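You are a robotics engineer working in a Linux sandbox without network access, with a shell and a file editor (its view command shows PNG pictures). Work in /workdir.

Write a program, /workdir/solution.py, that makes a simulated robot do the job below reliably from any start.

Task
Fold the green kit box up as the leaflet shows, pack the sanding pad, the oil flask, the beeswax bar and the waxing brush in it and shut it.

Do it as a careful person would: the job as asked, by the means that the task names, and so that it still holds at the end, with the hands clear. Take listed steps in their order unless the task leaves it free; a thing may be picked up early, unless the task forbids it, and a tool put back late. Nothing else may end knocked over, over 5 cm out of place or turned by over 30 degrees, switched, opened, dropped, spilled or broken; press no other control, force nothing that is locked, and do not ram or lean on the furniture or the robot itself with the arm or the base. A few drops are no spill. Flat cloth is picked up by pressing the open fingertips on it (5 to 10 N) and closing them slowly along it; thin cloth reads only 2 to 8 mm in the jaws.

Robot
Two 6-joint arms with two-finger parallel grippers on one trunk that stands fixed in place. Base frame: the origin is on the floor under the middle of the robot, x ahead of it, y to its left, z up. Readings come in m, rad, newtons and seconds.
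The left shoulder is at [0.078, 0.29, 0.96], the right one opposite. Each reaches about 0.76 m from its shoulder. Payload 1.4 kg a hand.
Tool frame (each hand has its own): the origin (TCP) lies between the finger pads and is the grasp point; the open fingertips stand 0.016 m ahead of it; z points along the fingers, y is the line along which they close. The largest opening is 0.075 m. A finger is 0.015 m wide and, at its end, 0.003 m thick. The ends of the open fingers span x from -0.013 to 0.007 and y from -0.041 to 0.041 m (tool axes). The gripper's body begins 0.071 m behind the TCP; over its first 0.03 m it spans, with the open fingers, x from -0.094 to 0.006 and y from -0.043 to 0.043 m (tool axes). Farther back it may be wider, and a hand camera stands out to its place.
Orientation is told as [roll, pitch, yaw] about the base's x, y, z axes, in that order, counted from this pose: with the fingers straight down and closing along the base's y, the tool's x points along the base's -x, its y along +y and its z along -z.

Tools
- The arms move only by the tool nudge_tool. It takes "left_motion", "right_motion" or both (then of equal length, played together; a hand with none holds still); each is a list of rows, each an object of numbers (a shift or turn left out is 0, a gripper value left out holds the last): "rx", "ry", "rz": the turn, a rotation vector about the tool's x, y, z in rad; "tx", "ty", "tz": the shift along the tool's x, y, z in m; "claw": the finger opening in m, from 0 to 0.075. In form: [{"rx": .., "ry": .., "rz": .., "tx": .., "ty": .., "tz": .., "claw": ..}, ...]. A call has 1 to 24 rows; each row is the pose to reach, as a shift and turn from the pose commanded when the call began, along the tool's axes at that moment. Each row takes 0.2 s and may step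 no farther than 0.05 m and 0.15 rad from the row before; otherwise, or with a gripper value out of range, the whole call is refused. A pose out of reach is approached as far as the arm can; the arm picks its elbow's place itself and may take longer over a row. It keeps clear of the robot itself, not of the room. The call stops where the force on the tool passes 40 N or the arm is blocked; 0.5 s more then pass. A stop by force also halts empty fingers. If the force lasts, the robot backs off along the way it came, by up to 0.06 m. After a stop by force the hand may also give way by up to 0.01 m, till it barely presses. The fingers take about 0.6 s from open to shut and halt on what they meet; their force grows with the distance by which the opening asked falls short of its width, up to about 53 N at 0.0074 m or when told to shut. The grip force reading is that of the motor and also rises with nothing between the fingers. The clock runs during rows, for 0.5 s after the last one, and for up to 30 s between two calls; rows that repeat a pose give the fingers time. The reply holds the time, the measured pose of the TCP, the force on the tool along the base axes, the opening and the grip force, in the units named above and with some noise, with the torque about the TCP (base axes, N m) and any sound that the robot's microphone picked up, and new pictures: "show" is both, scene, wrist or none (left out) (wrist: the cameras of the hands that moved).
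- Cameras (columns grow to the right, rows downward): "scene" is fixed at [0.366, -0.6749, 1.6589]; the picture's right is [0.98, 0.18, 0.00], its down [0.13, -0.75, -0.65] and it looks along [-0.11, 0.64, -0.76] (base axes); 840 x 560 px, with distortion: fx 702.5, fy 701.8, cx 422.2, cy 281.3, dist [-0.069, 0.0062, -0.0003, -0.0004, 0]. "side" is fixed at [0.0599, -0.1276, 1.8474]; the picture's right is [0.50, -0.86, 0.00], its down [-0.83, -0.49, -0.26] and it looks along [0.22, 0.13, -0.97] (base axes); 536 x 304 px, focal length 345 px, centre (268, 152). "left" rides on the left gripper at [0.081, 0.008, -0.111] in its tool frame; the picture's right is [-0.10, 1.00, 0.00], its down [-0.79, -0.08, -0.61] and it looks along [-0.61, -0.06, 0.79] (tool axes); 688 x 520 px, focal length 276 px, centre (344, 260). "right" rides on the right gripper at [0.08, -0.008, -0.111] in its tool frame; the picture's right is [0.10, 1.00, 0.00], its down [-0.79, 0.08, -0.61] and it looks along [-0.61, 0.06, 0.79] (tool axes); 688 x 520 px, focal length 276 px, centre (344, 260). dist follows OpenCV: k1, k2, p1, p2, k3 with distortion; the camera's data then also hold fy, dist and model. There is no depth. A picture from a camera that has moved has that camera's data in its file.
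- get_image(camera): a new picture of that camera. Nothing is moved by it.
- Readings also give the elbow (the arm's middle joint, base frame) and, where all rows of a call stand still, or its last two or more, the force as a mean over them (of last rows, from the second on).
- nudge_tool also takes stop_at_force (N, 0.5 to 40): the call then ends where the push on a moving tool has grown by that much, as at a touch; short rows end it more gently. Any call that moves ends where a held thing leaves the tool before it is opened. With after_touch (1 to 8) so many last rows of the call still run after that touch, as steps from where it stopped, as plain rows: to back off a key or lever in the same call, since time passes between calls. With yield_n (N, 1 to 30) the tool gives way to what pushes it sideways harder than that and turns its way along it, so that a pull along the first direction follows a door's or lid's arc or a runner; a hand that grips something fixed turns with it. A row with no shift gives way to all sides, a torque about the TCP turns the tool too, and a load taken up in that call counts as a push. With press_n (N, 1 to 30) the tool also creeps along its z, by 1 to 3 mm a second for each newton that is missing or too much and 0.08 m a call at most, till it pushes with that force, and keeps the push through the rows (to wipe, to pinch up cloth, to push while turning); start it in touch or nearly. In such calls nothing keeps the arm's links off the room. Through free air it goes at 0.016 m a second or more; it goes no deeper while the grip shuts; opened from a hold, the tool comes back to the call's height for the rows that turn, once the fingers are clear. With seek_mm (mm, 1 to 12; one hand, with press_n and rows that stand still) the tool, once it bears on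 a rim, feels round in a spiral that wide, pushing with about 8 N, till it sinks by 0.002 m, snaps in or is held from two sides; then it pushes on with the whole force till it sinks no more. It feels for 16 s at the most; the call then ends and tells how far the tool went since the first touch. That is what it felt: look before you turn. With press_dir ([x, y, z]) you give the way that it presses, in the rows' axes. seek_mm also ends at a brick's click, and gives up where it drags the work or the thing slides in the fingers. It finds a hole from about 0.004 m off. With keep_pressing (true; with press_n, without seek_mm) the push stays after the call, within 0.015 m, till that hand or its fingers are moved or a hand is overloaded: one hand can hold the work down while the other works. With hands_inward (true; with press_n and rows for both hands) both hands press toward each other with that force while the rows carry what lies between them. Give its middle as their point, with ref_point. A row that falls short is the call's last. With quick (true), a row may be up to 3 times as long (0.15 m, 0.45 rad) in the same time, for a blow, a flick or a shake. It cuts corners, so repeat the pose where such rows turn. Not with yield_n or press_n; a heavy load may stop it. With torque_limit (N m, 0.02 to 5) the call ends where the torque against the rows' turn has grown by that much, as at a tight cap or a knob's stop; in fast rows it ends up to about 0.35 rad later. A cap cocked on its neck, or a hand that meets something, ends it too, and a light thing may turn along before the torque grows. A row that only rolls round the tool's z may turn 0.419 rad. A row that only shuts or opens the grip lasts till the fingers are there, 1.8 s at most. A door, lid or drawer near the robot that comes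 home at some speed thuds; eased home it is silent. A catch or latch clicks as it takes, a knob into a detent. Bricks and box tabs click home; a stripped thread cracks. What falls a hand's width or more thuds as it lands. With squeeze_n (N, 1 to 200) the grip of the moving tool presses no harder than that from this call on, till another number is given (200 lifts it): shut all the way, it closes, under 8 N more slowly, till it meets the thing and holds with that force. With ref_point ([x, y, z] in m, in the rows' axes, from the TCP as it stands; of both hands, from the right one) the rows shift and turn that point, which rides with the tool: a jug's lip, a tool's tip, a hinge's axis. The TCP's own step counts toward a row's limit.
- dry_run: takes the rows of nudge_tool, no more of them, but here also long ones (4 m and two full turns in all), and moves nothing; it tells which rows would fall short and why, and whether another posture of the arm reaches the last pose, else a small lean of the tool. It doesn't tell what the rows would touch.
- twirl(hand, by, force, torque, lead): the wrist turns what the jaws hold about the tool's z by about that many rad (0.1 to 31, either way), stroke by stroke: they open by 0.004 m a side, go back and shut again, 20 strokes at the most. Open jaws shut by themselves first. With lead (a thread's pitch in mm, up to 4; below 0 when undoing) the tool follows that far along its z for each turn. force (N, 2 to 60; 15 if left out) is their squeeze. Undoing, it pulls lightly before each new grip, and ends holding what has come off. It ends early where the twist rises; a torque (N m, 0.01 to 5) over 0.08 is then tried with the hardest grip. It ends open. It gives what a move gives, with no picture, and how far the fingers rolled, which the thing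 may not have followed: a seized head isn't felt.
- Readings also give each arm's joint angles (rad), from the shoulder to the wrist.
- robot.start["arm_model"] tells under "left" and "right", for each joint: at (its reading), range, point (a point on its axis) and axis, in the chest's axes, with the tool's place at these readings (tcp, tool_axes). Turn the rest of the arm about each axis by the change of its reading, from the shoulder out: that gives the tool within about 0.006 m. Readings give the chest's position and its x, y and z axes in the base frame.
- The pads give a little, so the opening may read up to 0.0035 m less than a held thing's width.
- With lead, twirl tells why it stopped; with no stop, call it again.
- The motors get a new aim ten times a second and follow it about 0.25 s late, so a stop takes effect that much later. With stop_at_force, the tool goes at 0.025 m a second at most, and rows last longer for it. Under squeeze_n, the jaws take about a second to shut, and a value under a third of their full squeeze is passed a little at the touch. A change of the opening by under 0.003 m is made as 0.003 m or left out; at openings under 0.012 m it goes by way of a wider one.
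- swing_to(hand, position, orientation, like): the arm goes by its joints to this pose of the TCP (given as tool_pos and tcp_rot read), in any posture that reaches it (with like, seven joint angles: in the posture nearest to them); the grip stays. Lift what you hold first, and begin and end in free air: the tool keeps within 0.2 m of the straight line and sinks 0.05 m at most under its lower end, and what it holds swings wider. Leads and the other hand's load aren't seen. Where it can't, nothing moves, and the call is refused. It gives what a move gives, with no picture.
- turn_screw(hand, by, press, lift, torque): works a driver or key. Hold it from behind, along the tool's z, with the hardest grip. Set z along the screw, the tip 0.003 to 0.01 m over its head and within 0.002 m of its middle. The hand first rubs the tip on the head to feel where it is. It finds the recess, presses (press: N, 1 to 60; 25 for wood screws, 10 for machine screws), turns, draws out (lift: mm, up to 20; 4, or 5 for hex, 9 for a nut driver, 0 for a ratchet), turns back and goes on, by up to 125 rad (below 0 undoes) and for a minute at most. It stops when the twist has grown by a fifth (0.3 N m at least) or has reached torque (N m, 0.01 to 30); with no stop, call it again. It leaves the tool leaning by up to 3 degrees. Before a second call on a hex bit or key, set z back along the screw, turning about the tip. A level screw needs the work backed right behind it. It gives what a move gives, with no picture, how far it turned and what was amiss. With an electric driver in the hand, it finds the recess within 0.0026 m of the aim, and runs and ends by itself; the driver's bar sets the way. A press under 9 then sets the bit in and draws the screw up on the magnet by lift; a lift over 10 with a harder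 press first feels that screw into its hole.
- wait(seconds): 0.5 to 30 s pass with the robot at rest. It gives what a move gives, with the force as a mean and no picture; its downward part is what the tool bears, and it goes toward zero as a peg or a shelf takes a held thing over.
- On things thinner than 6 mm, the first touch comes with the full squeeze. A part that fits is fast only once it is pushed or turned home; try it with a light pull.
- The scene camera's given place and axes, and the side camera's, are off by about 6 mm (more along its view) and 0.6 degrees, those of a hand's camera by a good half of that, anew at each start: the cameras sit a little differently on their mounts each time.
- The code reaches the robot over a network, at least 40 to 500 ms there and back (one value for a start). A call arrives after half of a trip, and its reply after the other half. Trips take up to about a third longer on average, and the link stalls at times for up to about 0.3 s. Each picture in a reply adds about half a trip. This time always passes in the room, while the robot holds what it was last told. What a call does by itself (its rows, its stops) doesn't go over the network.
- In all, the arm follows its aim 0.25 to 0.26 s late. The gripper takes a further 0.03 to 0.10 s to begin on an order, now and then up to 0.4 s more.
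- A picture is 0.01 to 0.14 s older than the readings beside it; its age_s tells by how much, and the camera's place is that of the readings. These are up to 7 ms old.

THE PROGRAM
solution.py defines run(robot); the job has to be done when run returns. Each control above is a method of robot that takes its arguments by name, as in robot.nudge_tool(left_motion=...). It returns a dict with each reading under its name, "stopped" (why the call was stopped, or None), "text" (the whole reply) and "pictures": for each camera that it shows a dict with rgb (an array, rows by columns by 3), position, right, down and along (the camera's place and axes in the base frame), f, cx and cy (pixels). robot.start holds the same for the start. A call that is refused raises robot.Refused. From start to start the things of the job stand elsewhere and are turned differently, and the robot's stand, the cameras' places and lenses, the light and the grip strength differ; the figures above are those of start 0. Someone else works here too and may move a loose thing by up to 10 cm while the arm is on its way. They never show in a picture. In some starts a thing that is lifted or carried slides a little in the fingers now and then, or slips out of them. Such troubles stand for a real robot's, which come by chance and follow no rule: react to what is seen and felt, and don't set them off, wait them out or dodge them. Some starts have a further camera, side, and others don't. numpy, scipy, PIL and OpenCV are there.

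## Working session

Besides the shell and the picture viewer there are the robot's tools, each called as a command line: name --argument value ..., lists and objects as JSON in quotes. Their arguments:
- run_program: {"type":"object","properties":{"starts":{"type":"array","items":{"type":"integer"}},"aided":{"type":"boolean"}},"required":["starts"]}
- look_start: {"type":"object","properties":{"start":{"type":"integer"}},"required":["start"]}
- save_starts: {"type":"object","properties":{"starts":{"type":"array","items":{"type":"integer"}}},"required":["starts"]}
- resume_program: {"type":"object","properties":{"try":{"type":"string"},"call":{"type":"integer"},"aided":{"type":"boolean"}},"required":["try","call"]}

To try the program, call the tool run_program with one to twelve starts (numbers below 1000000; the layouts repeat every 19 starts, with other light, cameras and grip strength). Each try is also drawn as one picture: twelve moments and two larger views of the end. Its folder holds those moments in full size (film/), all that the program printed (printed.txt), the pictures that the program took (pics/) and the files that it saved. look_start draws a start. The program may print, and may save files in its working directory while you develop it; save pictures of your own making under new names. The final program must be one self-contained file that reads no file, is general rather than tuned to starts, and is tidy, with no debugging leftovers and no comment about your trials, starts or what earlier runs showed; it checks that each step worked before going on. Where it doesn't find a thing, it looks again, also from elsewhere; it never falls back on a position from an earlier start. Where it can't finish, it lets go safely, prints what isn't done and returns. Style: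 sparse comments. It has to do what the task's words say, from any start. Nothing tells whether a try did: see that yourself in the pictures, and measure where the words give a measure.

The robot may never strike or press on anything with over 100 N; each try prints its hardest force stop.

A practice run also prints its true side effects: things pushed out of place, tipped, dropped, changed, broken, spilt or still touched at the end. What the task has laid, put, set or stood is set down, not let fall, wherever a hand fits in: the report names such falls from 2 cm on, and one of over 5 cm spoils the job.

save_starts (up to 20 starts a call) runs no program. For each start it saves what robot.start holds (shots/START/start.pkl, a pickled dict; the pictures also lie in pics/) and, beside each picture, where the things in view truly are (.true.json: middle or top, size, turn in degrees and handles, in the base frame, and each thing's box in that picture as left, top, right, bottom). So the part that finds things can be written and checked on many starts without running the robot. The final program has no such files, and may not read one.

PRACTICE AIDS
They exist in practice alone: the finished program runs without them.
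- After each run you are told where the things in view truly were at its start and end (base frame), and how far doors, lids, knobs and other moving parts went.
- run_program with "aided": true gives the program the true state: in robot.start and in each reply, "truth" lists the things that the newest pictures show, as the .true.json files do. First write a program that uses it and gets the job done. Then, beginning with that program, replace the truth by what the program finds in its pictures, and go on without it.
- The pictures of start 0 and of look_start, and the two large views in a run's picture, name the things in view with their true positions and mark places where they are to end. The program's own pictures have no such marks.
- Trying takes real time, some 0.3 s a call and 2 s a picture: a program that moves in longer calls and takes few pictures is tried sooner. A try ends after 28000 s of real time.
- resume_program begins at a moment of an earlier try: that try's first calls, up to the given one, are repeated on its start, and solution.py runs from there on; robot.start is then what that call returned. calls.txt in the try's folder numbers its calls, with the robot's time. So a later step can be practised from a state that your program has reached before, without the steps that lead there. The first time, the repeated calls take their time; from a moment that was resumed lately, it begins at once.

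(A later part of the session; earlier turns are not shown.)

```bash
cd /workdir && cat src/shut.py
```

```text
# ---------------------------------------------------------------- shutting
SHUT = {'back wall': 88, 'lid': 94, 'flap': 86}
TUCKED = 113  # the flap's angle at which it clears the front wall
LID_SHAPES = ([{'back wall': wall, 'lid': lid, 'flap': 55} for wall, lid in product(range(13, 88, 10), range(0, 70, 10))]
              + [{**SHUT, 'lid': lid, 'flap': 55 if lid < 70 else 90} for lid in (54, 60, 66, 72, 78, 83, 88)] + [SHUT])


def shut_lid(rig, span=0.07, ajar=148):
    """One hand pushes the lid over while the other holds the tray. Then that one tucks the flap in, and the lid is pressed home.

    The first hand's second finger stands behind the back wall, or the tuck would push the box away.
    """
    wall, lid, kept = (rig.box.angles[name] for name in ('back wall', 'lid', 'flap'))
    # A lid that is bent already is not pushed till the back wall stands, or its wings would sweep the ears along.
    rest, bent = wall + lid, lid > 22 and 36 < wall < 80
    start, way = max(138, 90 + lid) if bent else rest, rig.box.pose[:3, 1]

    def state(box, total, flap=kept):
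        upright = min(88, wall + (total - rest) * (1 if bent else np.interp(lid, (0, 40), (0.88, 0.6))))
        return box.folded({'back wall': upright, 'lid': total - upright, 'flap': flap})

    def push(option, box, total, back=0.0, more=0.0, tucking=None, stance=None):
        along, tilt, lean, roll, least = option
        now = state(box, total)
        H, angle, normal = now.crease('lid'), now.angles['lid'], now.frames['lid'][:3, 2]
        slant = np.clip(193 - total, least, np.interp(total, (60, 110), (tilt, 45)))
        abreast = (span * np.sin(rad(now.angles['back wall'] + slant)) - 0.003) / np.sin(rad(max(30, angle)))
        reach = np.interp(total, (45, 95, 135, 148), (0.118, 0.055, 0.055, min(abreast, span - 0.004)))
        reach, slant, claw = stance or (reach, slant, np.interp(total, (60, 100), (0, span)))
        R = hand_axes(now.crease('back wall'), -slant, lean, roll)
        side = np.sign(-R[:, 1] @ now.crease('back wall')[:3, 0])
        T, (out, _) = against(now, 'lid', R, along, PANELS['lid'].length - reach, side, back, flank=total < 65)
        moment = resistance('lid', angle, lid) - (tucking.push @ np.cross(tip_of(tucking.T) - H[:3, 3], H[:3, 1]) if tucking else 0)
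        raising = resistance('back wall', now.angles['back wall'], wall) / (out + PANELS['back wall'].length * np.cos(rad(angle)))
        load = max(0.0, moment / max(out, 0.05), raising * (total < 135)) * (back <= 0)
        drag = -now.frames['lid'][:3, 0] * load * np.interp(total, (125, 145, 175), (0, 0.35, 0))  # so that the push doesn't slide the box
        forward = max(0.0, -(tucking.push + load * normal + drag) @ way) if tucking else 0.0
        point = (0.002, side * claw / 2 * (1 - 2 * forward / (load + forward + 1e-9)), TIP_Z)
        return Step(T @ frame(p=(0, -side * claw / 2, 0)), claw, more * normal + drag + forward * way, point, now, normal, load)

    def prop(option, angle, back=0.0):
        along, _, lean, roll, _ = option
        now = rig.box.folded({'back wall': angle})
        R = hand_axes(now.crease('back wall'), -np.interp(angle, (60, 90), (25, 35)), lean, roll)
        T, _ = against(now, 'back wall', R, along, 0.016, back=back)
        return Step(T, 0.0, box=now, normal=now.frames['back wall'][:3, 2], load=(back <= 0) * resistance('back wall', angle + 1, wall) / 0.045)

    def tuck(option, total, flap, back=0.0):
        along, tilt, lean, roll = option
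        now = state(rig.box, total, flap)
        T, _ = against(now, 'flap', hand_axes(now.crease('front wall'), -tilt, lean, roll), along, 0.014, back=back, flank=False)
        return Step(T, 0.0, now.frames['flap'][:3, 2] * resistance('flap', flap, kept if rest < 140 else 55) / 0.037, box=now)

    def on_rim():
        return (tip_of(rig.arms[helper].pose) - tip_of(rig.arms[helper].goal))[2] > 0.013

    def squeeze(stages):
        """Under the tuck's load the lid sinks a little, which the pushing hand allows for."""
        tucks = [tuck(poke, total, flap) for total, flap in stages]
        totals = [total + ajar - seen - np.interp(flap, (kept, TUCKED), (0, 2)) for total, flap in stages]
        rig.arms[hand].bias = free
        rig.follow(hand, [push(option, held, total, tucking=step) for total, step in zip(totals, tucks)], limit=9, along=tucks, till=on_rim)
        return tucks[-1].push

    def look():
        rig.sight.loosen(0.006)
        rig.look('scene', helper)

    def steps_of(option):
        first = [prop(option, wall, 0.012), prop(option, 90)] if bent else [push(option, rig.box, rest, 0.012)]
        return first + [push(option, rig.box, total, more=8 * (total > 180)) for total in (45, 65, 90, 120, 150, 170, 182) if total > start]

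    options = [((along / 0.03) ** 2 + ((tilt - (50 if rest > 9 else 62)) / 15) ** 2 + (lean / 25) ** 2 + (least - 23) / 8, (along, tilt, lean, roll, least))
               for along, tilt, lean, roll, least in product((0, 0.025, -0.025), (50, 40, 62), (0, 15, -15, 30, -30), (0, 180), (23, 31))]
    hand, option = assign(rig, 'shut the lid', options, steps_of)
    helper, ajar = other(hand), max(ajar, start + 2)
    options = [((along / 0.025) ** 2 + ((tilt - 40) / 15) ** 2 + (lean / 30) ** 2 + (roll % 90 != 0) * 0.3 + rig.tries * rig.dice.random(), (along, tilt, lean, roll))
               for along, tilt, lean, roll in product((0, 0.02, -0.02), (45, 35, 25, 15), (0, 15, -15, 30, -30, 42, -42), range(0, 360, 45))]
    poke, cost = rig.choose(helper, options, lambda o: [tuck(o, ajar, kept, 0.012), tuck(o, 165, TUCKED)], rig.swept(hand, steps_of(option)[-3:-1]), 400)
    if poke is None:
        raise Setback('no way to tuck the flap in')
    say(f'{helper[0]} tuck', poke, f'cost {cost:.1f}')

    if rest < 140:
        hold_rim(rig, helper, [steps_of(option)[0]] + [push(option, rig.box, total) for total in (min(start, 130), 143)])
    approach(rig, hand, lambda: steps_of(option)[0].T, steps_of(option)[0].claw)
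    if bent:
        rig.follow(hand, [prop(option, angle) for angle in np.linspace(wall, 98, 7)], limit=6)
        rig.ease(hand, [Step(shifted(prop(option, 94).T, z * EZ)) for z in (0.005, 0.012, 0.02, 0.028, 0.028)])
        stances = [(reach, 26, 0.0) for reach in (0.02, 0.03, 0.04, 0.05)] + [(0.055, 26, claw) for claw in np.linspace(0, span, 6)] + [(0.055, 35, span)]
        rig.send({hand: [push(option, rig.box, start, more=2, stance=stance) for stance in stances]})
    free = rig.arms[hand].bias
    rig.follow(hand, [push(option, rig.box, total) for total in np.r_[np.linspace(start, ajar, int((ajar - start) / 9) + 2)[1:], ajar]], limit=7)
    rig.sight.expect({name: state(rig.box, ajar).angles[name] for name in BACK}, 4)
    let_go(rig, 0)
    rig.travel(helper, shifted(tuck(poke, ajar, kept, 0.012).T, 0.02 * way), 0.0)
    look()
    for _ in range(3):
        held, rig.arms[hand].bias = rig.box, free
        rig.follow(hand, [push(option, held, ajar)], limit=7)
        rig.sight.doubt(BACK, 2)
        look()
        if np.linalg.norm((rig.box.pose - held.pose)[:3, 3]) < 0.003:
            break
    seen = np.clip(total_of(rig, BACK), ajar - 8, ajar + 8)
    rig.follow(helper, [tuck(poke, seen, kept, back) for back in (0.012, 0.004)], limit=2)
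    squeeze([(seen, flap) for flap in np.linspace(kept, TUCKED, 6)[1:]])
    rig.sight.expect({'flap': TUCKED}, 6)
    look()
    force = squeeze([(total, TUCKED) for total in np.linspace(seen, 170, 8)])
    missed, T = on_rim(), rig.arms[helper].goal
    rig.ease(helper, [Step(shifted(T, d * (way + EZ)), None, part * force) for d, part in ((0, 0.5), (0.002, 0), (0.012, 0), (0.025, 0), (0.04, 0))],
             along={hand: [push(option, held, (152 if missed else 171) + ajar - seen)]})
    if missed:
        rig.ease(hand, [push(option, held, total) for total in (146, 140)])
        raise Setback('the flap has come down on the rim')
    rig.ease(hand, [push(option, held, total, more=more) for total, more in ((174, 3), (177, 5), (180, 7), (182, 8), (182, 9), (182, 9))])
    last = push(option, held, 182)
    rig.trace(hand, last)
    rig.send({hand: [push(option, held, 182, more=more) for more in (6, 3, 0)] + [Step(shifted(last.T, d * (EZ - 0.5 * way))) for d in (0.008, 0.02, 0.04, 0.06)]})
    rig.sight.expect(SHUT, 4)


def hold_rim(rig, hand, steps):
    """Holds the tray down, clear of the other hand's steps. The fingers' sloping backs lie across the front wall, so that they can't slip off."""
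    ahead, (real, told) = deg(np.arctan2(*rig.box.pose[1::-1, 1])), rig.swept(other(hand), steps)
    options = [((along / 0.04) ** 2 + (swing / 25) ** 2 + ((lean - 40) / 8) ** 2 + rig.tries * rig.dice.random(), ('wall top', (0.018, along), ahead + swing, lean, 0))
               for along, swing, lean in product((0, 0.03, -0.03), (0, 15, -15, 30, -30, 42, -42), (40, 33, 46))]
    hold, cost = rig.choose(hand, options, lambda o: hold_steps(rig.box, o), (np.vstack([real, swept_card([step.box for step in steps])]), told), 400)
    if hold is None:
        raise Setback('no way to hold the tray')
    say(f'{hand[0]} hold', hold, f'cost {cost:.1f}')
    take_hold(rig, hand, hold)


def press_lid(rig):
    """Presses a lid home that stands ajar with its flap inside."""
    rest = rig.box.angles['lid']

    def pressing(option, angle, down=0.0, lift=0.0):
        now = rig.box.folded({'lid': angle})
        step = hold_steps(now, option, down)[0]
        return Step(shifted(step.T, lift * EZ), 0.0, step.push, step.point, now)

    options = [pair for hand in HANDS for pair in hold_options(hand, rig.box, [('lid', (out, along)) for out in (0.11, 0.085) for along in (0, 0.03, -0.03)])]
    hand, option = assign(rig, 'press the lid', options, lambda o: [pressing(o, rest, 0, 0.015), pressing(o, 94, 12)])
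    rig.travel(hand, pressing(option, rest, 0, 0.025).T, 0.0)
    rig.send({hand: [pressing(option, angle, 4) for angle in np.linspace(rest, 94, 5)] + [pressing(option, 94, down) for down in (8, 12 + 2 * rig.tries)]}, rest=1)
    rig.trace(hand, pressing(option, 94))
    rig.ease(hand, [pressing(option, 94, down) for down in (8, 4)] + [pressing(option, 94, 0, lift) for lift in (0, 0.02, 0.05)])


def see_lid(rig):
    """With the hands away, measures how the lid stands by the box's outline: from the fixed cameras, then also from near by."""
    rig.clear()
    pictures = rig.pictures(*ALL_CAMERAS)
    rig.sight.match_outline(pictures, LID_SHAPES)
    target, hand = apply(rig.box.pose, (0, 0, 0.05)), HANDS[int(rig.box.pose[1, 3] < 0)]

    def poorness(C):
        way = unit(target - C[:3, 3]) @ rig.box.pose[:3, :3]
        return 15 * abs(way[2] + 0.6) + 6 * abs(way[1])
    with suppress(Setback):
        look_at(rig, hand, target, poorness, (0.12, 0.17))
        pictures += rig.pictures(hand, 'scene')
        rig.sight.match_outline(pictures, LID_SHAPES)
    if rig.box.angles['lid'] < 70:
        wall, lid = (rig.box.angles[name] for name in BACK)
        rig.sight.match_outline(pictures, [{'back wall': wall + a, 'lid': lid + b, 'flap': flap} for a, b, flap in product((0, 4, -4), (0, 5, -5), (55, 70, 85))])
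    rig.worker = hand
    rig.checked([LID_SHAPES], 0, 0)
```

```bash
cd /workdir && cat src/rig.py
```

```text
# ---------------------------------------------------------------- moving
HOPELESS = 60


class Trouble(Exception):
    pass


class Setback(Trouble):
    pass


class Step:
    """A pose of the hand, with its opening, the force that it pushes with, and the box as it then stands.

    Where the work can give way in one direction only, that is its normal, and load is the force expected along it.
    The fingers may touch the work for the exempt length from their tips; the rest should keep some more room if spare is given.
    """

    def __init__(self, T, claw=None, push=np.zeros(3), point=(0, 0, TIP_Z), box=None, normal=None, load=0.0, exempt=0.05, spare=0.0):
        self.T, self.claw, self.push, self.point, self.box = T, claw, push, point, box
        self.normal, self.load, self.exempt, self.spare = normal, load, exempt, spare


def tip_of(T):
    return apply(T, (0, 0, TIP_Z))


def stand_gap(spheres):
    return gaps_to_block(spheres[:-5], np.eye(4), (-0.3, -0.5, 0), (0.15, 0.5, 0.89)).min() - 0.026


def pierces(box, poses, width):
    """Whether a finger goes through the card on its way along the poses."""
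    tips = np.array([apply(T, [(0.002, side * width / 2, z) for side in (1, -1) for z in (TIP_Z, -0.01, -0.04)]) for T in poses])
    return first_hit(box, tips[:-1].reshape(-1, 3), tips[1:].reshape(-1, 3), -1).min() < 1


def other(hand):
    return HANDS[hand == 'left']


class Rig:
    def __init__(self, robot):
        self.robot, self.reply = robot, robot.start
        self.arms = {hand: Arm(hand, robot.start) for hand in HANDS}
        self.sight = Sight(self.arms, robot.start['pictures'])
        self.leaflet = frame(p=(2, 0, 0))
        self.edge = self.span = self.carrying = self.wanted = None
        self.items = {}
        self.clicks = 0
        self.holder = self.holding = self.held = None
        self.worker, self.tries = 'right', 0
        self.dice = np.random.default_rng(0)

    def note(self, reply):
        self.reply = reply
        for arm in self.arms.values():
            arm.read(reply)
        self.clicks += reply['text'].count('click')

    @property
    def box(self):
        return self.sight.box

    def pictures(self, *cameras):
        out = []
        for name in cameras:
            if name in HANDS or name in self.sight.mounts:
                data = self.robot.get_image(camera=name)['pictures'][name]
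                if name in HANDS:
                    self.arms[name].q = ik(name, cam_pose(data) @ inv(self.arms[name].mount))[0]
                out.append(self.sight.prepare(name, data))
                if name in HANDS and name != self.holder:
                    self.sight.drift(name)
                    self.sight.see_fingers(out[-1])
        return out

    def look(self, *cameras):
        """Brings the estimate up to date; False if the box isn't seen where it should be."""
        return max(self.sight.fit(picture) for picture in self.pictures(*cameras)) > 0.6

    def send(self, paths, rest=0, again=3, may_stop=False, **options):
        """Plays the steps of one or both hands; after a harmless stop it takes them up again. False if it may stop, and did."""
        if not all(self.arms[hand].reaches(step.T) for hand, path in paths.items() for step in path):
            raise Setback('a pose is out of reach')
        rows, origins, first = [], [], {hand: self.arms[hand].cmd for hand in paths}
        last = first
        for i in range(max(map(len, paths.values())) + rest):
            steps = {hand: path[min(i, len(path) - 1)] for hand, path in paths.items()}
            goal = {hand: self.arms[hand].command(step) for hand, step in steps.items()}
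            parts = max(len(line(last[hand], goal[hand], 0.048, 0.145)) for hand in paths)
            rows += [{hand: (between(last[hand], goal[hand], (j + 1) / parts), steps[hand].claw) for hand in paths} for j in range(parts)]
            last, origins = goal, origins + [i] * parts
        for k in range(0, len(rows), 24):
            motions = {hand + '_motion': self.arms[hand].rows([row[hand] for row in rows[k:k + 24]]) for hand in paths}
            try:
                reply = self.robot.nudge_tool(**motions, **options)
            except self.robot.Refused as why:
                for arm in self.arms.values():
                    arm.resync(self.reply)
                raise Setback(why)
            self.note(reply)
            if reply['stopped']:
                for arm in self.arms.values():
                    arm.resync(reply)
                stop = re.search(r'row (\d+) \((\w+) hand\): (the held thing left)?', reply['stopped'])
                harmless = again and stop and (stop[3] and not self.carrying or stop[2] == self.holder and again > 2)
                if not (harmless or may_stop):
                    self.holder = None
                    raise Setback(reply['stopped'])
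                if self.holder and self.holder not in paths:
                    self.hold_again()
                if not harmless:
                    return False
                done = origins[min(k + int(stop[1]), len(rows)) - 1]
                return self.send({hand: path[done:] or path[-1:] for hand, path in paths.items()}, max(rest, 1), again - 1, may_stop, **options)
            short = re.search(r'(\w+) hand out of reach.*?row (\d+).*?short by ([\d.]+) m and ([\d.]+) rad', reply['text'])
            if short:
                end, by = k + int(short[2]) - 1, float(short[3]) + 0.2 * float(short[4])
                for hand in paths:
                    A, B = rows[end - 1][hand][0] if end else first[hand], rows[end][hand][0]
                    whole = np.linalg.norm(B[:3, 3] - A[:3, 3]) + 0.2 * np.linalg.norm(logm(A[:3, :3].T @ B[:3, :3]))
                    self.arms[hand].cmd = between(B, A, min(1.0, by / (whole + 1e-9)) * (hand == short[1]))
                if by > 0.03 or not again or short[1] == self.holder:
                    raise Setback(f'the {short[1]} hand fell short of a pose')
                self.reset(short[1])
                left = {hand: path[origins[end] + 1:] for hand, path in paths.items() if path[origins[end] + 1:]}
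                return not left or self.send(left, rest, again - 1, may_stop, **options)
        for hand in paths:
            if np.linalg.norm(tip_of(self.arms[hand].pose) - tip_of(self.arms[hand].goal)) > 0.04:
                raise Setback(f'the {hand} hand did not go where it was told')
        return True

    def hold_again(self):
        """A stop takes the push off both hands. Where the holder is stopped in pressing again, it presses less."""
        step = self.holding
        for share in (1, 0.9, 0.75, 0.6):
            if self.send({self.holder: [Step(step.T, 0.0, step.push * share * part, step.point) for part in (0.4, 0.75, 1)]}, again=0, may_stop=True):
                return

    def reset(self, hand):
        """Gives the arm's aim anew, as a pose in the room."""
        position, turned = self.reply[hand + '_tool_pos'], self.reply[hand + '_tcp_rot']
        try:
            reply = self.robot.swing_to(hand=hand, position=list(position), orientation=list(turned), like=list(self.reply[hand + '_joint angles']))
        except self.robot.Refused:
            return
        for name in HANDS if reply['stopped'] else [hand]:
            self.arms[name].resync(reply if reply['stopped'] else self.reply)
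        self.note(reply)

    def withdraw(self, hand, by=0.04, claw=None, rise=1):
        """Draws the hand up and back."""
        T = self.arms[hand].goal
        way = unit(rise * EZ - T[:3, 2])
        self.send({hand: [Step(self.raised(hand, shifted(T, d * way), 0), claw) for d in np.arange(1, 4) * by / 3]})

    def rise(self, hand):
        """Lets go and lifts the hand straight up."""
        arm, self.carrying = self.arms[hand], None
        with suppress(Setback):
            self.send({hand: [Step(arm.goal, max(0.03, arm.width + 0.012))]}, rest=2, squeeze_n=200)
            self.ease(hand, [Step(self.raised(hand, arm.goal, height)) for height in (0.02, 0.04, 0.06, 0.08)], rows=2)
        self.reset(hand)

    def clear(self):
        """Takes both hands away from the work, whatever they were at."""
        order = sorted(HANDS, key=lambda hand: hand == self.holder)
        self.holder, self.carrying, self.wanted, self.sight.tipped = None, None, None, False
        for hand in order:
            arm = self.arms[hand]
            arm.bias, arm.fade, arm.aim = np.zeros(6), np.zeros(6), arm.q
            with suppress(Setback):
                self.send({hand: [Step(arm.goal, arm.width + 0.012 if arm.width > 0.0008 else None)]}, rest=2, squeeze_n=200)
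                self.withdraw(hand, 0.06)
        for hand in order:
            for _ in range(3):
                with suppress(Setback):
                    self.reset(hand)
                    self.travel(hand, home_pose(hand))
                    break

    def move(self, hand, T, claw=None, step=0.03, **options):
        self.send({hand: [Step(P, claw) for P in line(self.arms[hand].goal, T, step)]}, **options)

    def follow(self, hand, steps, limit=14.0, gain=0.7, patience=0, along=(), till=lambda: False):
        """Goes step by step against a load, making up for what the soft joints fall short. With patience, a step that lags is repeated harder.

        The other hand's steps may go along. It ends early once till holds.
        """
        arm = self.arms[hand]
        free, extra = arm.bias, 0.0
        for i, step in enumerate(steps):
            aim = apply(step.T, step.point)
            way = unit(aim - apply(arm.goal, step.point) + 1e-9) if step.normal is None else step.normal
            for left in range(patience, -1, -1):
                if step.normal is not None:
                    force = np.clip(0.7 * step.load + extra, 0, limit)
                    arm.bias = free + arm.yielding(arm.q, force * way, step.point)
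                self.send({hand: [step], **({other(hand): [along[i]]} if along else {})})
                self.trace(hand, step)
                along and self.trace(other(hand), along[i])
                behind, give = (aim - apply(arm.pose, step.point)) @ way, arm.yielding(arm.q, way, step.point)
                more = gain * behind / (give ** 2 @ STIFFNESS)
                again = left and behind > 0.004
                boost = max(0.0, 0.8 - more) if again else 0.0
                if step.normal is None:
                    arm.bias = arm.bias + boost * give
                    again = arm.make_up(gain, limit) and again
                else:
                    extra, again = force - 0.7 * step.load + more + boost, again and force < limit
                if not again:
                    break
            if till():
                return

    def trace(self, hand, step):
        pass

    def ease(self, hand, steps, rows=5, along=(), **options):
        """Goes through the steps while giving up what follow has made up. The other hand's steps may go along."""
        arm = self.arms[hand]
        arm.fade = arm.bias / rows
        self.send({hand: steps, **dict(along)}, max(0, rows - len(steps)), **options)
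        arm.bias, arm.fade = np.zeros(6), np.zeros(6)

    # ------------------------------------------------------------ choosing how to hold the hand
    def spheres(self, hand):
        """Where the arm is, and where it is told to be."""
        arm = self.arms[hand]
        return arm_spheres(hand, arm.pose, arm.width, arm.q), arm_spheres(hand, arm.cmd, arm.width, ik(hand, arm.cmd)[0])

    def step_spheres(self, hand, step, q):
        arm = self.arms[hand]
        width = arm.width if step.claw is None else step.claw
        real, force = arm_spheres(hand, step.T, width, q), step.push + (0 if step.normal is None else step.load * step.normal)
        if not force.any():
            return real, real, 0.0
        offsets = arm.yielding(q, force, step.point)
        overload = arm.overload(q, offsets)
        aim = q + offsets / max(1.0, overload)
        beyond = np.maximum(np.maximum(Q_LOW - aim, aim - Q_HIGH), 0).max()
        return real, arm_spheres(hand, fk(hand, aim), width, aim), (max(0, overload - 0.8) / 0.25) ** 2 + (beyond / 0.05) ** 2

    def swept(self, hand, steps):
        real, told, _ = zip(*(self.step_spheres(hand, step, self.arms[hand].joints_for(step.T)[0]) for step in steps))
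        return np.vstack(real), np.vstack(told)

    def reach_cost(self, hand, T):
        q, short = self.arms[hand].joints_for(T)
        over = np.maximum(np.maximum(Q_LOW - q, q - Q_HIGH) + rad(12), 0) / rad(6)
        return (over ** 4).sum() + (max(0, short + 0.04) / 0.018) ** 4, q

    def room_cost(self, hand, step, q, rival, free=False):
        """How near the arm comes to the furniture, the work, the other arm and its own strength; free: the fingertips count too."""
        S, told, strain = self.step_spheres(hand, step, q)
        box = step.box or self.box
        want = np.clip(0.2 * SETBACK - 0.006, 0.015 if free else -1, 0.025)
        near = (SETBACK > step.exempt) | free
        gaps = {'table': (S[:, 2] - S[:, 3] - TABLE - want)[near],
                'leaflet': self.leaflet_gaps(S) - np.maximum(want, 0.004) - 1.4 * step.spare * free,
                'stand': 2 * min(stand_gap(S), stand_gap(told) - 0.004),
                'box': (box.gaps(S) - want * 0.7 - step.spare)[near],
                'items': self.item_gaps(S) - np.maximum(want * 0.7, 0.002 if self.wanted else 0.006) - step.spare / 2}
        if rival:
            gaps['arm'] = min(gaps_between(S, rival[0]).min() - 0.016, gaps_between(told, rival[1]).min() - 0.026)
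        if free and self.carrying and self.carrying[0] == hand:
            load = np.c_[apply(step.T, self.carrying[1]), np.full(len(self.carrying[1]), 0.015)]
            gaps['load'] = np.minimum(box.gaps(load), self.item_gaps(load)) - step.spare
        self.tight = {name: np.min(gap) for name, gap in gaps.items()}
        unease = sum((max(0, 1.1 * step.spare - np.min(gaps[name])) / 0.012) ** 2 for name in ('leaflet', 'box', 'load') if free and name in gaps)
        return strain + unease + sum((max(0, -np.min(gap)) / 0.006) ** 3 for gap in gaps.values())

    def leaflet_gaps(self, spheres):
        return gaps_to_block(spheres, self.leaflet, (0, -0.212, 0), (0.05, 0.225, 0.31))

    def item_gaps(self, spheres):
        return np.min([np.ones(len(spheres))] + [gaps_to_block(spheres, F, ITEMS[name].low, ITEMS[name].high)
                                                 for name, F in self.items.items() if name != self.wanted], 0)

    def cost(self, hand, steps, rival, ceiling=np.inf, free=False):
        reach = [self.reach_cost(hand, step.T) for step in steps]
        worst = max(c for c, _ in reach) + sum(np.abs(a[1] - b[1]).max() > 2.5 for a, b in zip(reach, reach[1:])) * 100
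        room = 0.0
        for step, (_, q) in zip(steps, reach):
            if worst + room >= ceiling:
                break
            room = max(room, self.room_cost(hand, step, q, rival, free))
        return worst + room

    def choose(self, hand, options, steps_of, rival=None, ceiling=HOPELESS, free=False):
        """Of (dislike, option) pairs, the option whose steps are best in reach and clear, and its cost."""
        best, pick = ceiling, None
        for dislike, option in sorted(options, key=lambda pair: pair[0]):
            if dislike >= best:
                break
            cost = dislike + self.cost(hand, steps_of(option), rival, best - dislike, free)
            if cost < best:
                best, pick = cost, option
        return pick, best

    # ------------------------------------------------------------ through free air
    def joint_path(self, hand, poses):
        arm = self.arms[hand]
        qs = [arm.joints_for(T)[0] for T in poses]
        out = []
        for a, b in zip(qs, qs[1:]):
            count = int(np.abs(b - a).max() / 0.055) + 1
            out += [arm.true_pose(a + (b - a) * (i + 1) / count, np.zeros(6)) for i in range(count)]
        return out

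    def raised(self, hand, T, height):
        """The pose lifted till the fingertips are that high over the table, drawn in as far as the reach needs."""
        T = shifted(T, EZ * max(0, TABLE + height - apply(T, (0, 0, TIP_Z))[2]))
        inward = unit((BASES[hand] - T[:3, 3]) * [1, 1, 0])
        for _ in range(12):
            q, short = self.arms[hand].joints_for(T)
            if short < -0.01:
                break
            T = shifted(T, 0.01 * inward)
        return self.arms[hand].true_pose(np.clip(q, Q_LOW + 0.04, Q_HIGH - 0.04), np.zeros(6))

    def route(self, hand, T, claw):
        """The clearest of some ways to the pose: out from where the hand is, over, and in."""
        arm, rival = self.arms[hand], self.spheres(other(hand))
        here, best, opening = arm.goal, (np.inf, None), arm.width if claw is None else claw
        ways = [(height * 8 + 0.7 * by_home + 6 * (out + into), height, by_home, out, into)
                for height, by_home, out, into in product((0.08, 0.11, 0.145, 0.18, 0.23, 0.28), (0, 1, 2), (0, 0.05), (0, 0.05))]
        for dislike, height, by_home, out, into in sorted(ways):
            if dislike >= best[0] or best[0] < 2:
                break
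            start, end = here @ frame(p=-out * EZ), T @ frame(p=-into * EZ)
            top, over = self.raised(hand, start, height), self.raised(hand, end, height)
            via = [self.raised(hand, home_pose(hand), height)] * (by_home == 2) + [self.raised(hand, between(top, over, 0.5) @ frame(p=-0.1 * EZ), height)] * (by_home == 1)
            legs = [self.joint_path(hand, poses) for poses in ([here] + line(here, start, 0.015) + line(start, top, 0.015), [top] + via + [over],
                                                               [over] + line(over, end, 0.015) + line(end, T, 0.015))]
            legs = [[Step(P, claw if i else None) for P in leg] for i, leg in enumerate(legs)]
            path = [here] + [step.T for leg in legs for step in leg]
            dislike += 15 * (pierces(self.box, path[:len(legs[0]) + 1], arm.width) or pierces(self.box, path[len(legs[0]):], opening))
            cost = dislike
            for step in legs[1] + legs[0] + legs[2]:
                away = min(np.linalg.norm(tip_of(step.T) - tip_of(P)) for P in (here, T))
                step.spare = np.interp(away, (0.045, 0.1), (0, 0.016))
                room = self.room_cost(hand, step, arm.joints_for(step.T)[0], rival, away > 0.045) * (1 if away > 0.045 else 0.3)
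                cost = max(cost, dislike + room + 1000 * (not arm.reaches(step.T)))
                if cost >= best[0]:
                    break
            else:
                best = cost, legs
        return best

    def park(self, hand):
        if np.linalg.norm(self.arms[hand].goal - home_pose(hand)) > 0.05:
            self.travel(hand, home_pose(hand))

    def travel(self, hand, T, claw=None):
        self.travel_cost, legs = self.route(hand, T, claw)
        steps = [Step(self.arms[hand].goal)]
        for leg, gap in zip(legs, (0.018, 0.03, 0.015)):
            for step in leg:
                if len(line(steps[-1].T, step.T, gap, 3.3 * gap)) > 1:
                    steps.append(step)
            steps.append(leg[-1])
        self.send({hand: steps[1:] + [Step(T, claw)]})


def home_pose(hand):
    return frame(DOWN, (0.32, 0.41 if hand == 'left' else -0.38, TABLE + 0.19))
```

```bash
cd /workdir && cat src/survey.py src/arm.py; cat tmp/show.py
```

```text
# ---------------------------------------------------------------- getting to know the place
ALL_CAMERAS = ('scene', 'side') + HANDS
DEPTH = 0.375  # of the table, in front of the leaflet


def find_box(rig, pictures):
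    sight, before = rig.sight, rig.sight.x.copy()
    sight.locate([(picture, sight.camera(picture.camera)) for picture in pictures])
    found = max([sight.fit(picture) for picture in sorted(pictures, key=lambda picture: picture.camera in HANDS)]) > 0.6
    if not found:
        sight.x[:] = before
    return found


def seek_box(rig):
    rig.clear()
    for spot in ((0.4, 0.15), (0.4, 0), (0.45, 0.25)):
        if find_box(rig, rig.pictures(*ALL_CAMERAS)):
            return
        look_at(rig, 'left', (*spot, TABLE))
    raise Trouble('the box is not to be seen')


def find_leaflet(rig, pictures, leeway=0.16):
    """Seeks the line along which table turns into paper, round where the leaflet is thought to be. True if it stands elsewhere."""
    cell, length, was = 0.004, 105, rig.leaflet
    grid = np.stack(np.meshgrid(np.arange(-0.14, 0.2, cell), np.arange(-0.45, 0.45, cell), [0], indexing='ij'), -1)[:, :, 0]
    best, unmoved = (0.0, was), 0.0
    for yaw in np.arange(-30, 31, 1.5):
        pts = apply(frame(turn(EZ, yaw), was[:3, 3]), grid.reshape(-1, 3)).reshape(grid.shape)
        votes, weights = 0, 0.2
        for picture in pictures:
            uv = picture.project(rig.sight.camera(picture.camera), pts.reshape(-1, 3)).reshape(*grid.shape[:2], 2)
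            red, green, blue = (sample(picture.rgb[..., i], uv) + 5 for i in range(3))
            pale, clear = blue / np.maximum(red, green), sample(picture.clear, uv)
            step = np.clip(np.minimum(np.log(blue[4:] / blue[:-4]), 2 * (pale[4:] - pale[:-4])), -0.1, 0.3) * (red > green)[:-4]
            weight = clear[4:] * clear[:-4] * (1 if picture.camera == 'scene' else 0.4)
            votes, weights = votes + weight * (step - 0.03), weights + weight
        away, R = np.linalg.norm(grid[2:-2], axis=2), turn(EZ, yaw) @ turn(EY, 33)
        score = cv2.blur(votes / weights, (length, 3), borderType=cv2.BORDER_CONSTANT) * (0.86 - grid[2:-2, :, 0]) - 0.015 * away / leeway - (away > leeway)
        i, j = np.unravel_index(score.argmax(), score.shape)
        best = max(best, (score[i, j], frame(R, pts[i + 2, j])), key=lambda pair: pair[0])
        if rig.span and R[:, 1] @ was[:3, 1] > 0.997:
            unmoved = max(unmoved, score[away < 0.03].max())
    if best[0] > unmoved + 0.02:
        rig.leaflet = best[1]
    return rig.leaflet is not was


def viewing(hand, target, option, aside=-0.01):
    swing, lean, roll, distance = option
    way = BASES[hand] - target
    R = turn(EZ, deg(np.arctan2(way[1], way[0])) + swing) @ turn(EY, lean) @ turn(EZ, 180 - swing + roll) @ DOWN
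    return at_point(R, target, (aside, 0, distance))


def look_at(rig, hand, target, poorness=lambda C: 0.0, distances=(0.08, 0.12, 0.17)):
    """Brings the hand's camera over the target, where its view is the least poor."""
    arm, options = rig.arms[hand], []
    for option in product((0, 35, -35), (0, 17, 34, 50), (0, 40, -40, 80, -80), distances):
        T = viewing(hand, np.array(target), option, 0.02)
        if rig.reach_cost(hand, T)[0] < 3:
            effort = 4 * np.linalg.norm(T[:3, 3] - arm.pose[:3, 3]) + 0.4 * np.linalg.norm(logm(T[:3, :3].T @ arm.pose[:3, :3]))
            options.append((effort + poorness(T @ arm.camera_mount()) + rig.tries * rig.dice.random(), T))
    T, _ = rig.choose(hand, options, lambda T: [Step(T, OPEN)], rig.spheres(other(hand)), free=True)
    if T is not None:
        rig.travel(hand, T, OPEN)


def look_at_folds(rig, hand, names, before):
    """Goes to where the edges in the picture tell most about these folds, away from the places that it has looked from."""
    box, lens, rival = rig.box, rig.sight.lenses[hand], rig.spheres(other(hand))[0]
    moved = [name for name in NAMES if set(names) & set(lineage(name))]

    def poorness(C):
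        pts, _, across, owner = visible_edges(lens, C, box, moved)
        rays = (pts - C[:3, 3])[:, None] * np.linspace(0.2, 1, 9)[:, None] + C[:3, 3]
        free = gaps_between(np.c_[rays.reshape(-1, 3), np.full(rays.size // 3, 0.015)], rival).reshape(-1, 9).min(1) > 0
        shifts = edge_slopes(lens, C, box, pts, across, owner, False)[free][:, [8 + NAMES.index(name) for name in names]]
        telling = np.minimum(1, (2 * shifts) ** 2).sum(0).min()
        return 30 / (2 + telling) + sum(6 * np.exp(-(np.linalg.norm(C[:3, 3] - place) / 0.08) ** 2) for place in before)
    look_at(rig, hand, np.mean([apply(box.frames[name], PANELS[name].outline.mean(0)) for name in names], 0), poorness, (0.07, 0.11))


def inspect(rig, choices, sure=4.5):
    """Measures some folds, from further places till the pictures leave no doubt. Each choice is a list of guesses."""
    names, seen, before, hand = [name for guesses in choices for name in guesses[0]], [], [], rig.worker
    for left in (3, 2, 1, 0):
        rig.sight.loosen(0.002)
        pictures = rig.sight.aligned(rig.pictures(hand, *([] if seen else ['scene'])), names)
        seen += pictures
        margin = min([rig.sight.decide(seen, guesses) for guesses in choices]) if seen else 0
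        if margin > sure or not left:
            break
        before.append(rig.sight.camera(hand)[:3, 3])
        if left == 2 and not seen:
            seek_box(rig)
        if left == 1 and not rig.holder:
            hand = other(hand)
        look_at_folds(rig, hand, names, before)
    for picture in pictures:
        rig.sight.fit(picture)
    rig.checked(choices, margin, len(before))


def see_items(rig, hand, names, slant=1.45):
    """Notes and gives the poses of those items that the hand's camera shows well from where it is."""
    picture, found = rig.pictures(hand)[0], {}
    rig.sight.fit(picture)
    eye = rig.sight.camera(hand)[:3, 3]
    for name, (fit, pose) in spot_items(rig.sight, picture, names).items():
        packed = name in rig.items and name != rig.wanted and is_packed(rig, name)
        if fit > (0.55 if packed else 0.38) and np.linalg.norm(eye - pose[:3, 3]) < min(0.42, slant * (eye[2] - TABLE)):
            found[name] = pose @ ITEMS[name].reversed if packed and pose[:3, 0] @ rig.items[name][:3, 0] < 0 else pose
    rig.items.update(found)
    rig.spotted(found, hand)
    return found


def look_down_at(rig, hand, spot):
    if hand != rig.worker:
        rig.park(rig.worker)
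    rig.worker = hand
    look_at(rig, hand, spot, lambda C: 20 * (1 + unit(spot - C[:3, 3])[2]) + 20 * abs(C[2, 3] - TABLE - 0.26))


def find_items(rig, names):
    """Looks for the items from near by: where they last were, where the fixed cameras show them, then all over the table."""
    missing = list(names)

    def spots():
        yield from (rig.items[name][:3, 3] for name in list(missing) if name in missing and name in rig.items)
        yield np.array([0.42, -0.2, TABLE])
        for hand in HANDS:
            rig.travel(hand, home_pose(hand))
        for picture in rig.pictures('scene', 'side'):
            yield from (pose[:3, 3] for name, (_, pose) in spot_items(rig.sight, picture, list(missing)).items() if name in missing)
        yield rig.box.pose[:3, 3]
        yield from (np.array([x, y, TABLE]) for y, x in product((-0.25, -0.05, 0.15, -0.42, 0.35), (0.62, 0.3, 0.46)))

    if rig.items and missing:
        for name in see_items(rig, rig.worker, missing):
            missing.remove(name)
    for spot in spots() if missing else ():
        look_down_at(rig, HANDS[int(spot[1] < 0.05)], spot)
        for name in see_items(rig, rig.worker, missing, 1.45 + 0.6 * (spot[0] > 0.6)):
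            missing.remove(name)
        if not missing:
            return
    if missing:
        raise Trouble('could not find the ' + ', the '.join(missing))


def calibrate(rig, hand):
    """The hand looks at the blank in several postures, which shows how far its readings are off."""
    s = 1 if hand == 'left' else -1
    for spot, wish in (((0, -0.03), (0, 0, 0)), ((0, -0.08), (-50 * s, 35, -70 * s)), ((0, -0.03), (0, 35, 0)), ((0, 0), (55 * s, 35, 80 * s)), ((0, -0.03), (0, 12, 95 * s))):
        target = apply(rig.box.pose, (*spot, 0))
        options = [(((np.array(change) / (25, 10, 25, 0.03)) ** 2).sum(), np.r_[wish, 0.11] + change)
                   for change in product((0, 25, -25), (0, 10, 20), (0, 25, -25), (0, 0.04))]
        option, _ = rig.choose(hand, options, lambda o: [Step(viewing(hand, target, o), OPEN)], rig.spheres(other(hand)), 12, True)
        if option is not None:
            rig.travel(hand, viewing(hand, target, option), OPEN)
            rig.look(hand)


# ---------------------------------------------------------------- true arm pose from the readings
FRICTION = np.array([4.5, 12.0, 10.0, 7.5, 7.5, 7.0]) / 1000
STIFFNESS = np.array([75.0, 75.0, 80.0, 14.0, 12.0, 10.0])
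BACKLASH = np.array([3.4, 0.7, 0.3, 0.3, 0.8, 0.7]) / 1000
# joint offsets, sag per N m, base turn and shift, camera turn and shift
PRIOR_MEAN = np.r_[np.zeros(6), 0.001, 0.001, 0.01, 0.01, np.zeros(12)]
PRIOR_SD = np.r_[[0.015] * 3, [0.045] * 3, 0.001, 0.0015, 0.005, 0.008, [0.006] * 3, [0.003] * 3, [0.005] * 3, [0.003] * 3]
TIP_Z = 0.016


def gravity_torques(hand, q):
    T, pts, axes = chain(hand, q)
    mass = np.array([1.47, 0.98, 0.47, 0.4, 0.9])
    at = np.array([(pts[1] + pts[2]) / 2, (pts[2] + pts[3]) / 2, pts[3], pts[4], apply(T, [-0.044, 0, -0.11])])
    out = []
    for j in range(1, 5):
        lever = mass[j - 1:] @ (at[j - 1:] - pts[j])
        out.append(9.81 * (lever[0] * axes[j][1] - lever[1] * axes[j][0]))
    return np.array(out)


class Arm:
    def __init__(self, hand, start):
        self.hand = hand
        self.x = PRIOR_MEAN.copy()
        self.mount = inv(read_pose(start, hand)) @ cam_pose(start['pictures'][hand])
        self.resync(start)
        self.read(start)

    def resync(self, reply):
        self.cmd = read_pose(reply, self.hand)
        self.aim = self.spring = ik(self.hand, self.cmd)[0]
        self.way, self.bias, self.fade, self.strain = np.zeros((4, 6))

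    def read(self, reply):
        self.q = ik(self.hand, read_pose(reply, self.hand))[0]
        self.lag = np.tanh((ik(self.hand, self.cmd)[0] - self.q) / 0.004)
        self.width = reply[self.hand + '_width']
        self.grip = reply[self.hand + '_grip_force']
        self.force = np.array(reply.get(self.hand + '_mean force', reply[self.hand + '_wrist_force']))

    def true_pose(self, q, lag, x=None, load=None):
        x = self.x if x is None else x
        load = gravity_torques(self.hand, q) if load is None else load
        return frame(expm(x[10:13]), x[13:16]) @ fk(self.hand, q + x[:6] + np.r_[0, x[6:10] * load, 0] - BACKLASH * lag)

    def camera_mount(self, x=None):
        x = self.x if x is None else x
        return self.mount @ frame(expm(x[16:19]), x[19:22])

    @property
    def pose(self):
        return self.true_pose(self.q, self.lag)

    @property
    def goal(self):
        return self.true_pose(self.aim, np.zeros(6))

    def joints_for(self, T):
        x = self.x
        q, short = ik(self.hand, inv(frame(expm(x[10:13]), x[13:16])) @ T)
        return q - x[:6] - np.r_[0, x[6:10] * gravity_torques(self.hand, q), 0], short

    def reaches(self, T):
        q, short = self.joints_for(T)
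        return short < 0.02 and (q > Q_LOW - 0.15).all() and (q < Q_HIGH + 0.15).all()

    def command(self, step):
        """The pose to command so that the soft joints come to the step's pose, or push from there with its force."""
        q = self.joints_for(step.T)[0]
        self.bias = np.where(np.abs(self.bias) > np.abs(self.fade), self.bias - self.fade, 0)
        offsets = self.bias + self.yielding(q, step.push, step.point)
        offsets = offsets / max(1.0, self.overload(q, offsets))
        spring, self.strain = q + offsets, offsets * STIFFNESS
        self.way = np.clip(self.way + (spring - self.spring) / 0.004, -1, 1)
        self.aim, self.spring = q, spring
        return fk(self.hand, np.clip(spring + (FRICTION + BACKLASH) * self.way, Q_LOW, Q_HIGH))

    def overload(self, q, offsets):
        """Above 1, the arm would lag its aim so far that it counts as blocked."""
        lag = jacobian(self.hand, q) @ offsets
        return max(np.abs(offsets).max() / 0.166, np.linalg.norm(lag[:3]) / 0.112, np.linalg.norm(lag[3:]) / 0.31)

    def yielding(self, q, force, point):
        return self.levers(q, point) @ force / STIFFNESS

    def levers(self, q, point=(0, 0, TIP_Z)):
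        T, pts, axes = chain(self.hand, q)
        return np.cross(axes, apply(T, point) - pts)

    def load(self, offsets):
        """The force at the fingertips that goes with these deflections of the joints."""
        return np.linalg.lstsq(self.levers(self.q) / (FRICTION * STIFFNESS)[:, None], offsets / FRICTION, rcond=None)[0]

    def make_up(self, gain, limit):
        """Aims farther by what the joints fall short; False once that takes the limit's force."""
        self.bias = self.bias + gain * (self.aim - self.q + BACKLASH * self.lag)
        share = np.linalg.norm(self.load(self.bias)) / limit
        self.bias /= max(1.0, share)
        return share < 1

    def rows(self, targets):
        out = []
        for T, claw in targets:
            D = inv(self.cmd) @ T
            out.append(dict(zip(('tx', 'ty', 'tz', 'rx', 'ry', 'rz'), map(float, np.r_[D[:3, 3], logm(D[:3, :3])]))))
            if claw is not None:
                out[-1]['claw'] = float(np.clip(claw, 0, OPEN))
        self.cmd = targets[-1][0]
        return out


def between(A, B, t):
    return frame(A[:3, :3] @ expm(logm(A[:3, :3].T @ B[:3, :3]) * t), A[:3, 3] + (B[:3, 3] - A[:3, 3]) * t)


def line(A, B, step=0.03, turn=0.12):
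    n = int(max(np.linalg.norm(B[:3, 3] - A[:3, 3]) / step, np.linalg.norm(logm(A[:3, :3].T @ B[:3, :3])) / turn)) + 1
    return [between(A, B, (i + 1) / n) for i in range(n)]


def tool(z, x=None, y=None):
    """Tool axes with z along z and with x or y as near as can be to the given way."""
    z = unit(z)
    x = np.cross(y, z) if x is None else np.asarray(x, float)
    x = unit(x - z * (x @ z))
    return np.c_[x, np.cross(z, x), z]


def at_point(R, point, own=(0, 0, TIP_Z)):
    """The tool pose with axes R that puts the hand's own point at the given point."""
    return frame(R, np.asarray(point, float) - R @ np.asarray(own, float))
import sys,cv2,numpy as np
sys.path.insert(0,'/workdir/tmp')
from pics import pics
# show.py RUN cols scale call call ...
P=pics('/workdir/runs/'+sys.argv[1]); cols=int(sys.argv[2]); sc=float(sys.argv[3]); ims=[]
for c in sys.argv[4:]:
    c,*crop=c.split(':')
    im=cv2.imread(P[int(c)]['file'] if c.isdigit() else __import__('glob').glob(f'/workdir/runs/{sys.argv[1]}/film/{c[1:]}_*')[0])
    if crop: x0,y0,x1,y1=map(int,crop[0].split(',')); im=im[y0:y1,x0:x1]
    im=cv2.resize(im,(int(688*sc),int(520*sc)),interpolation=cv2.INTER_AREA if im.shape[1]>688*sc else cv2.INTER_CUBIC)
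    im=(255*(im/255.)**0.8).astype('u1'); cv2.putText(im,c,(3,14),0,0.5,(0,255,255),1); ims.append(im)
while len(ims)%cols: ims.append(np.zeros_like(ims[0]))
cv2.imwrite('/workdir/tmp/a.png',np.vstack([np.hstack(ims[k:k+cols]) for k in range(0,len(ims),cols)]))
```

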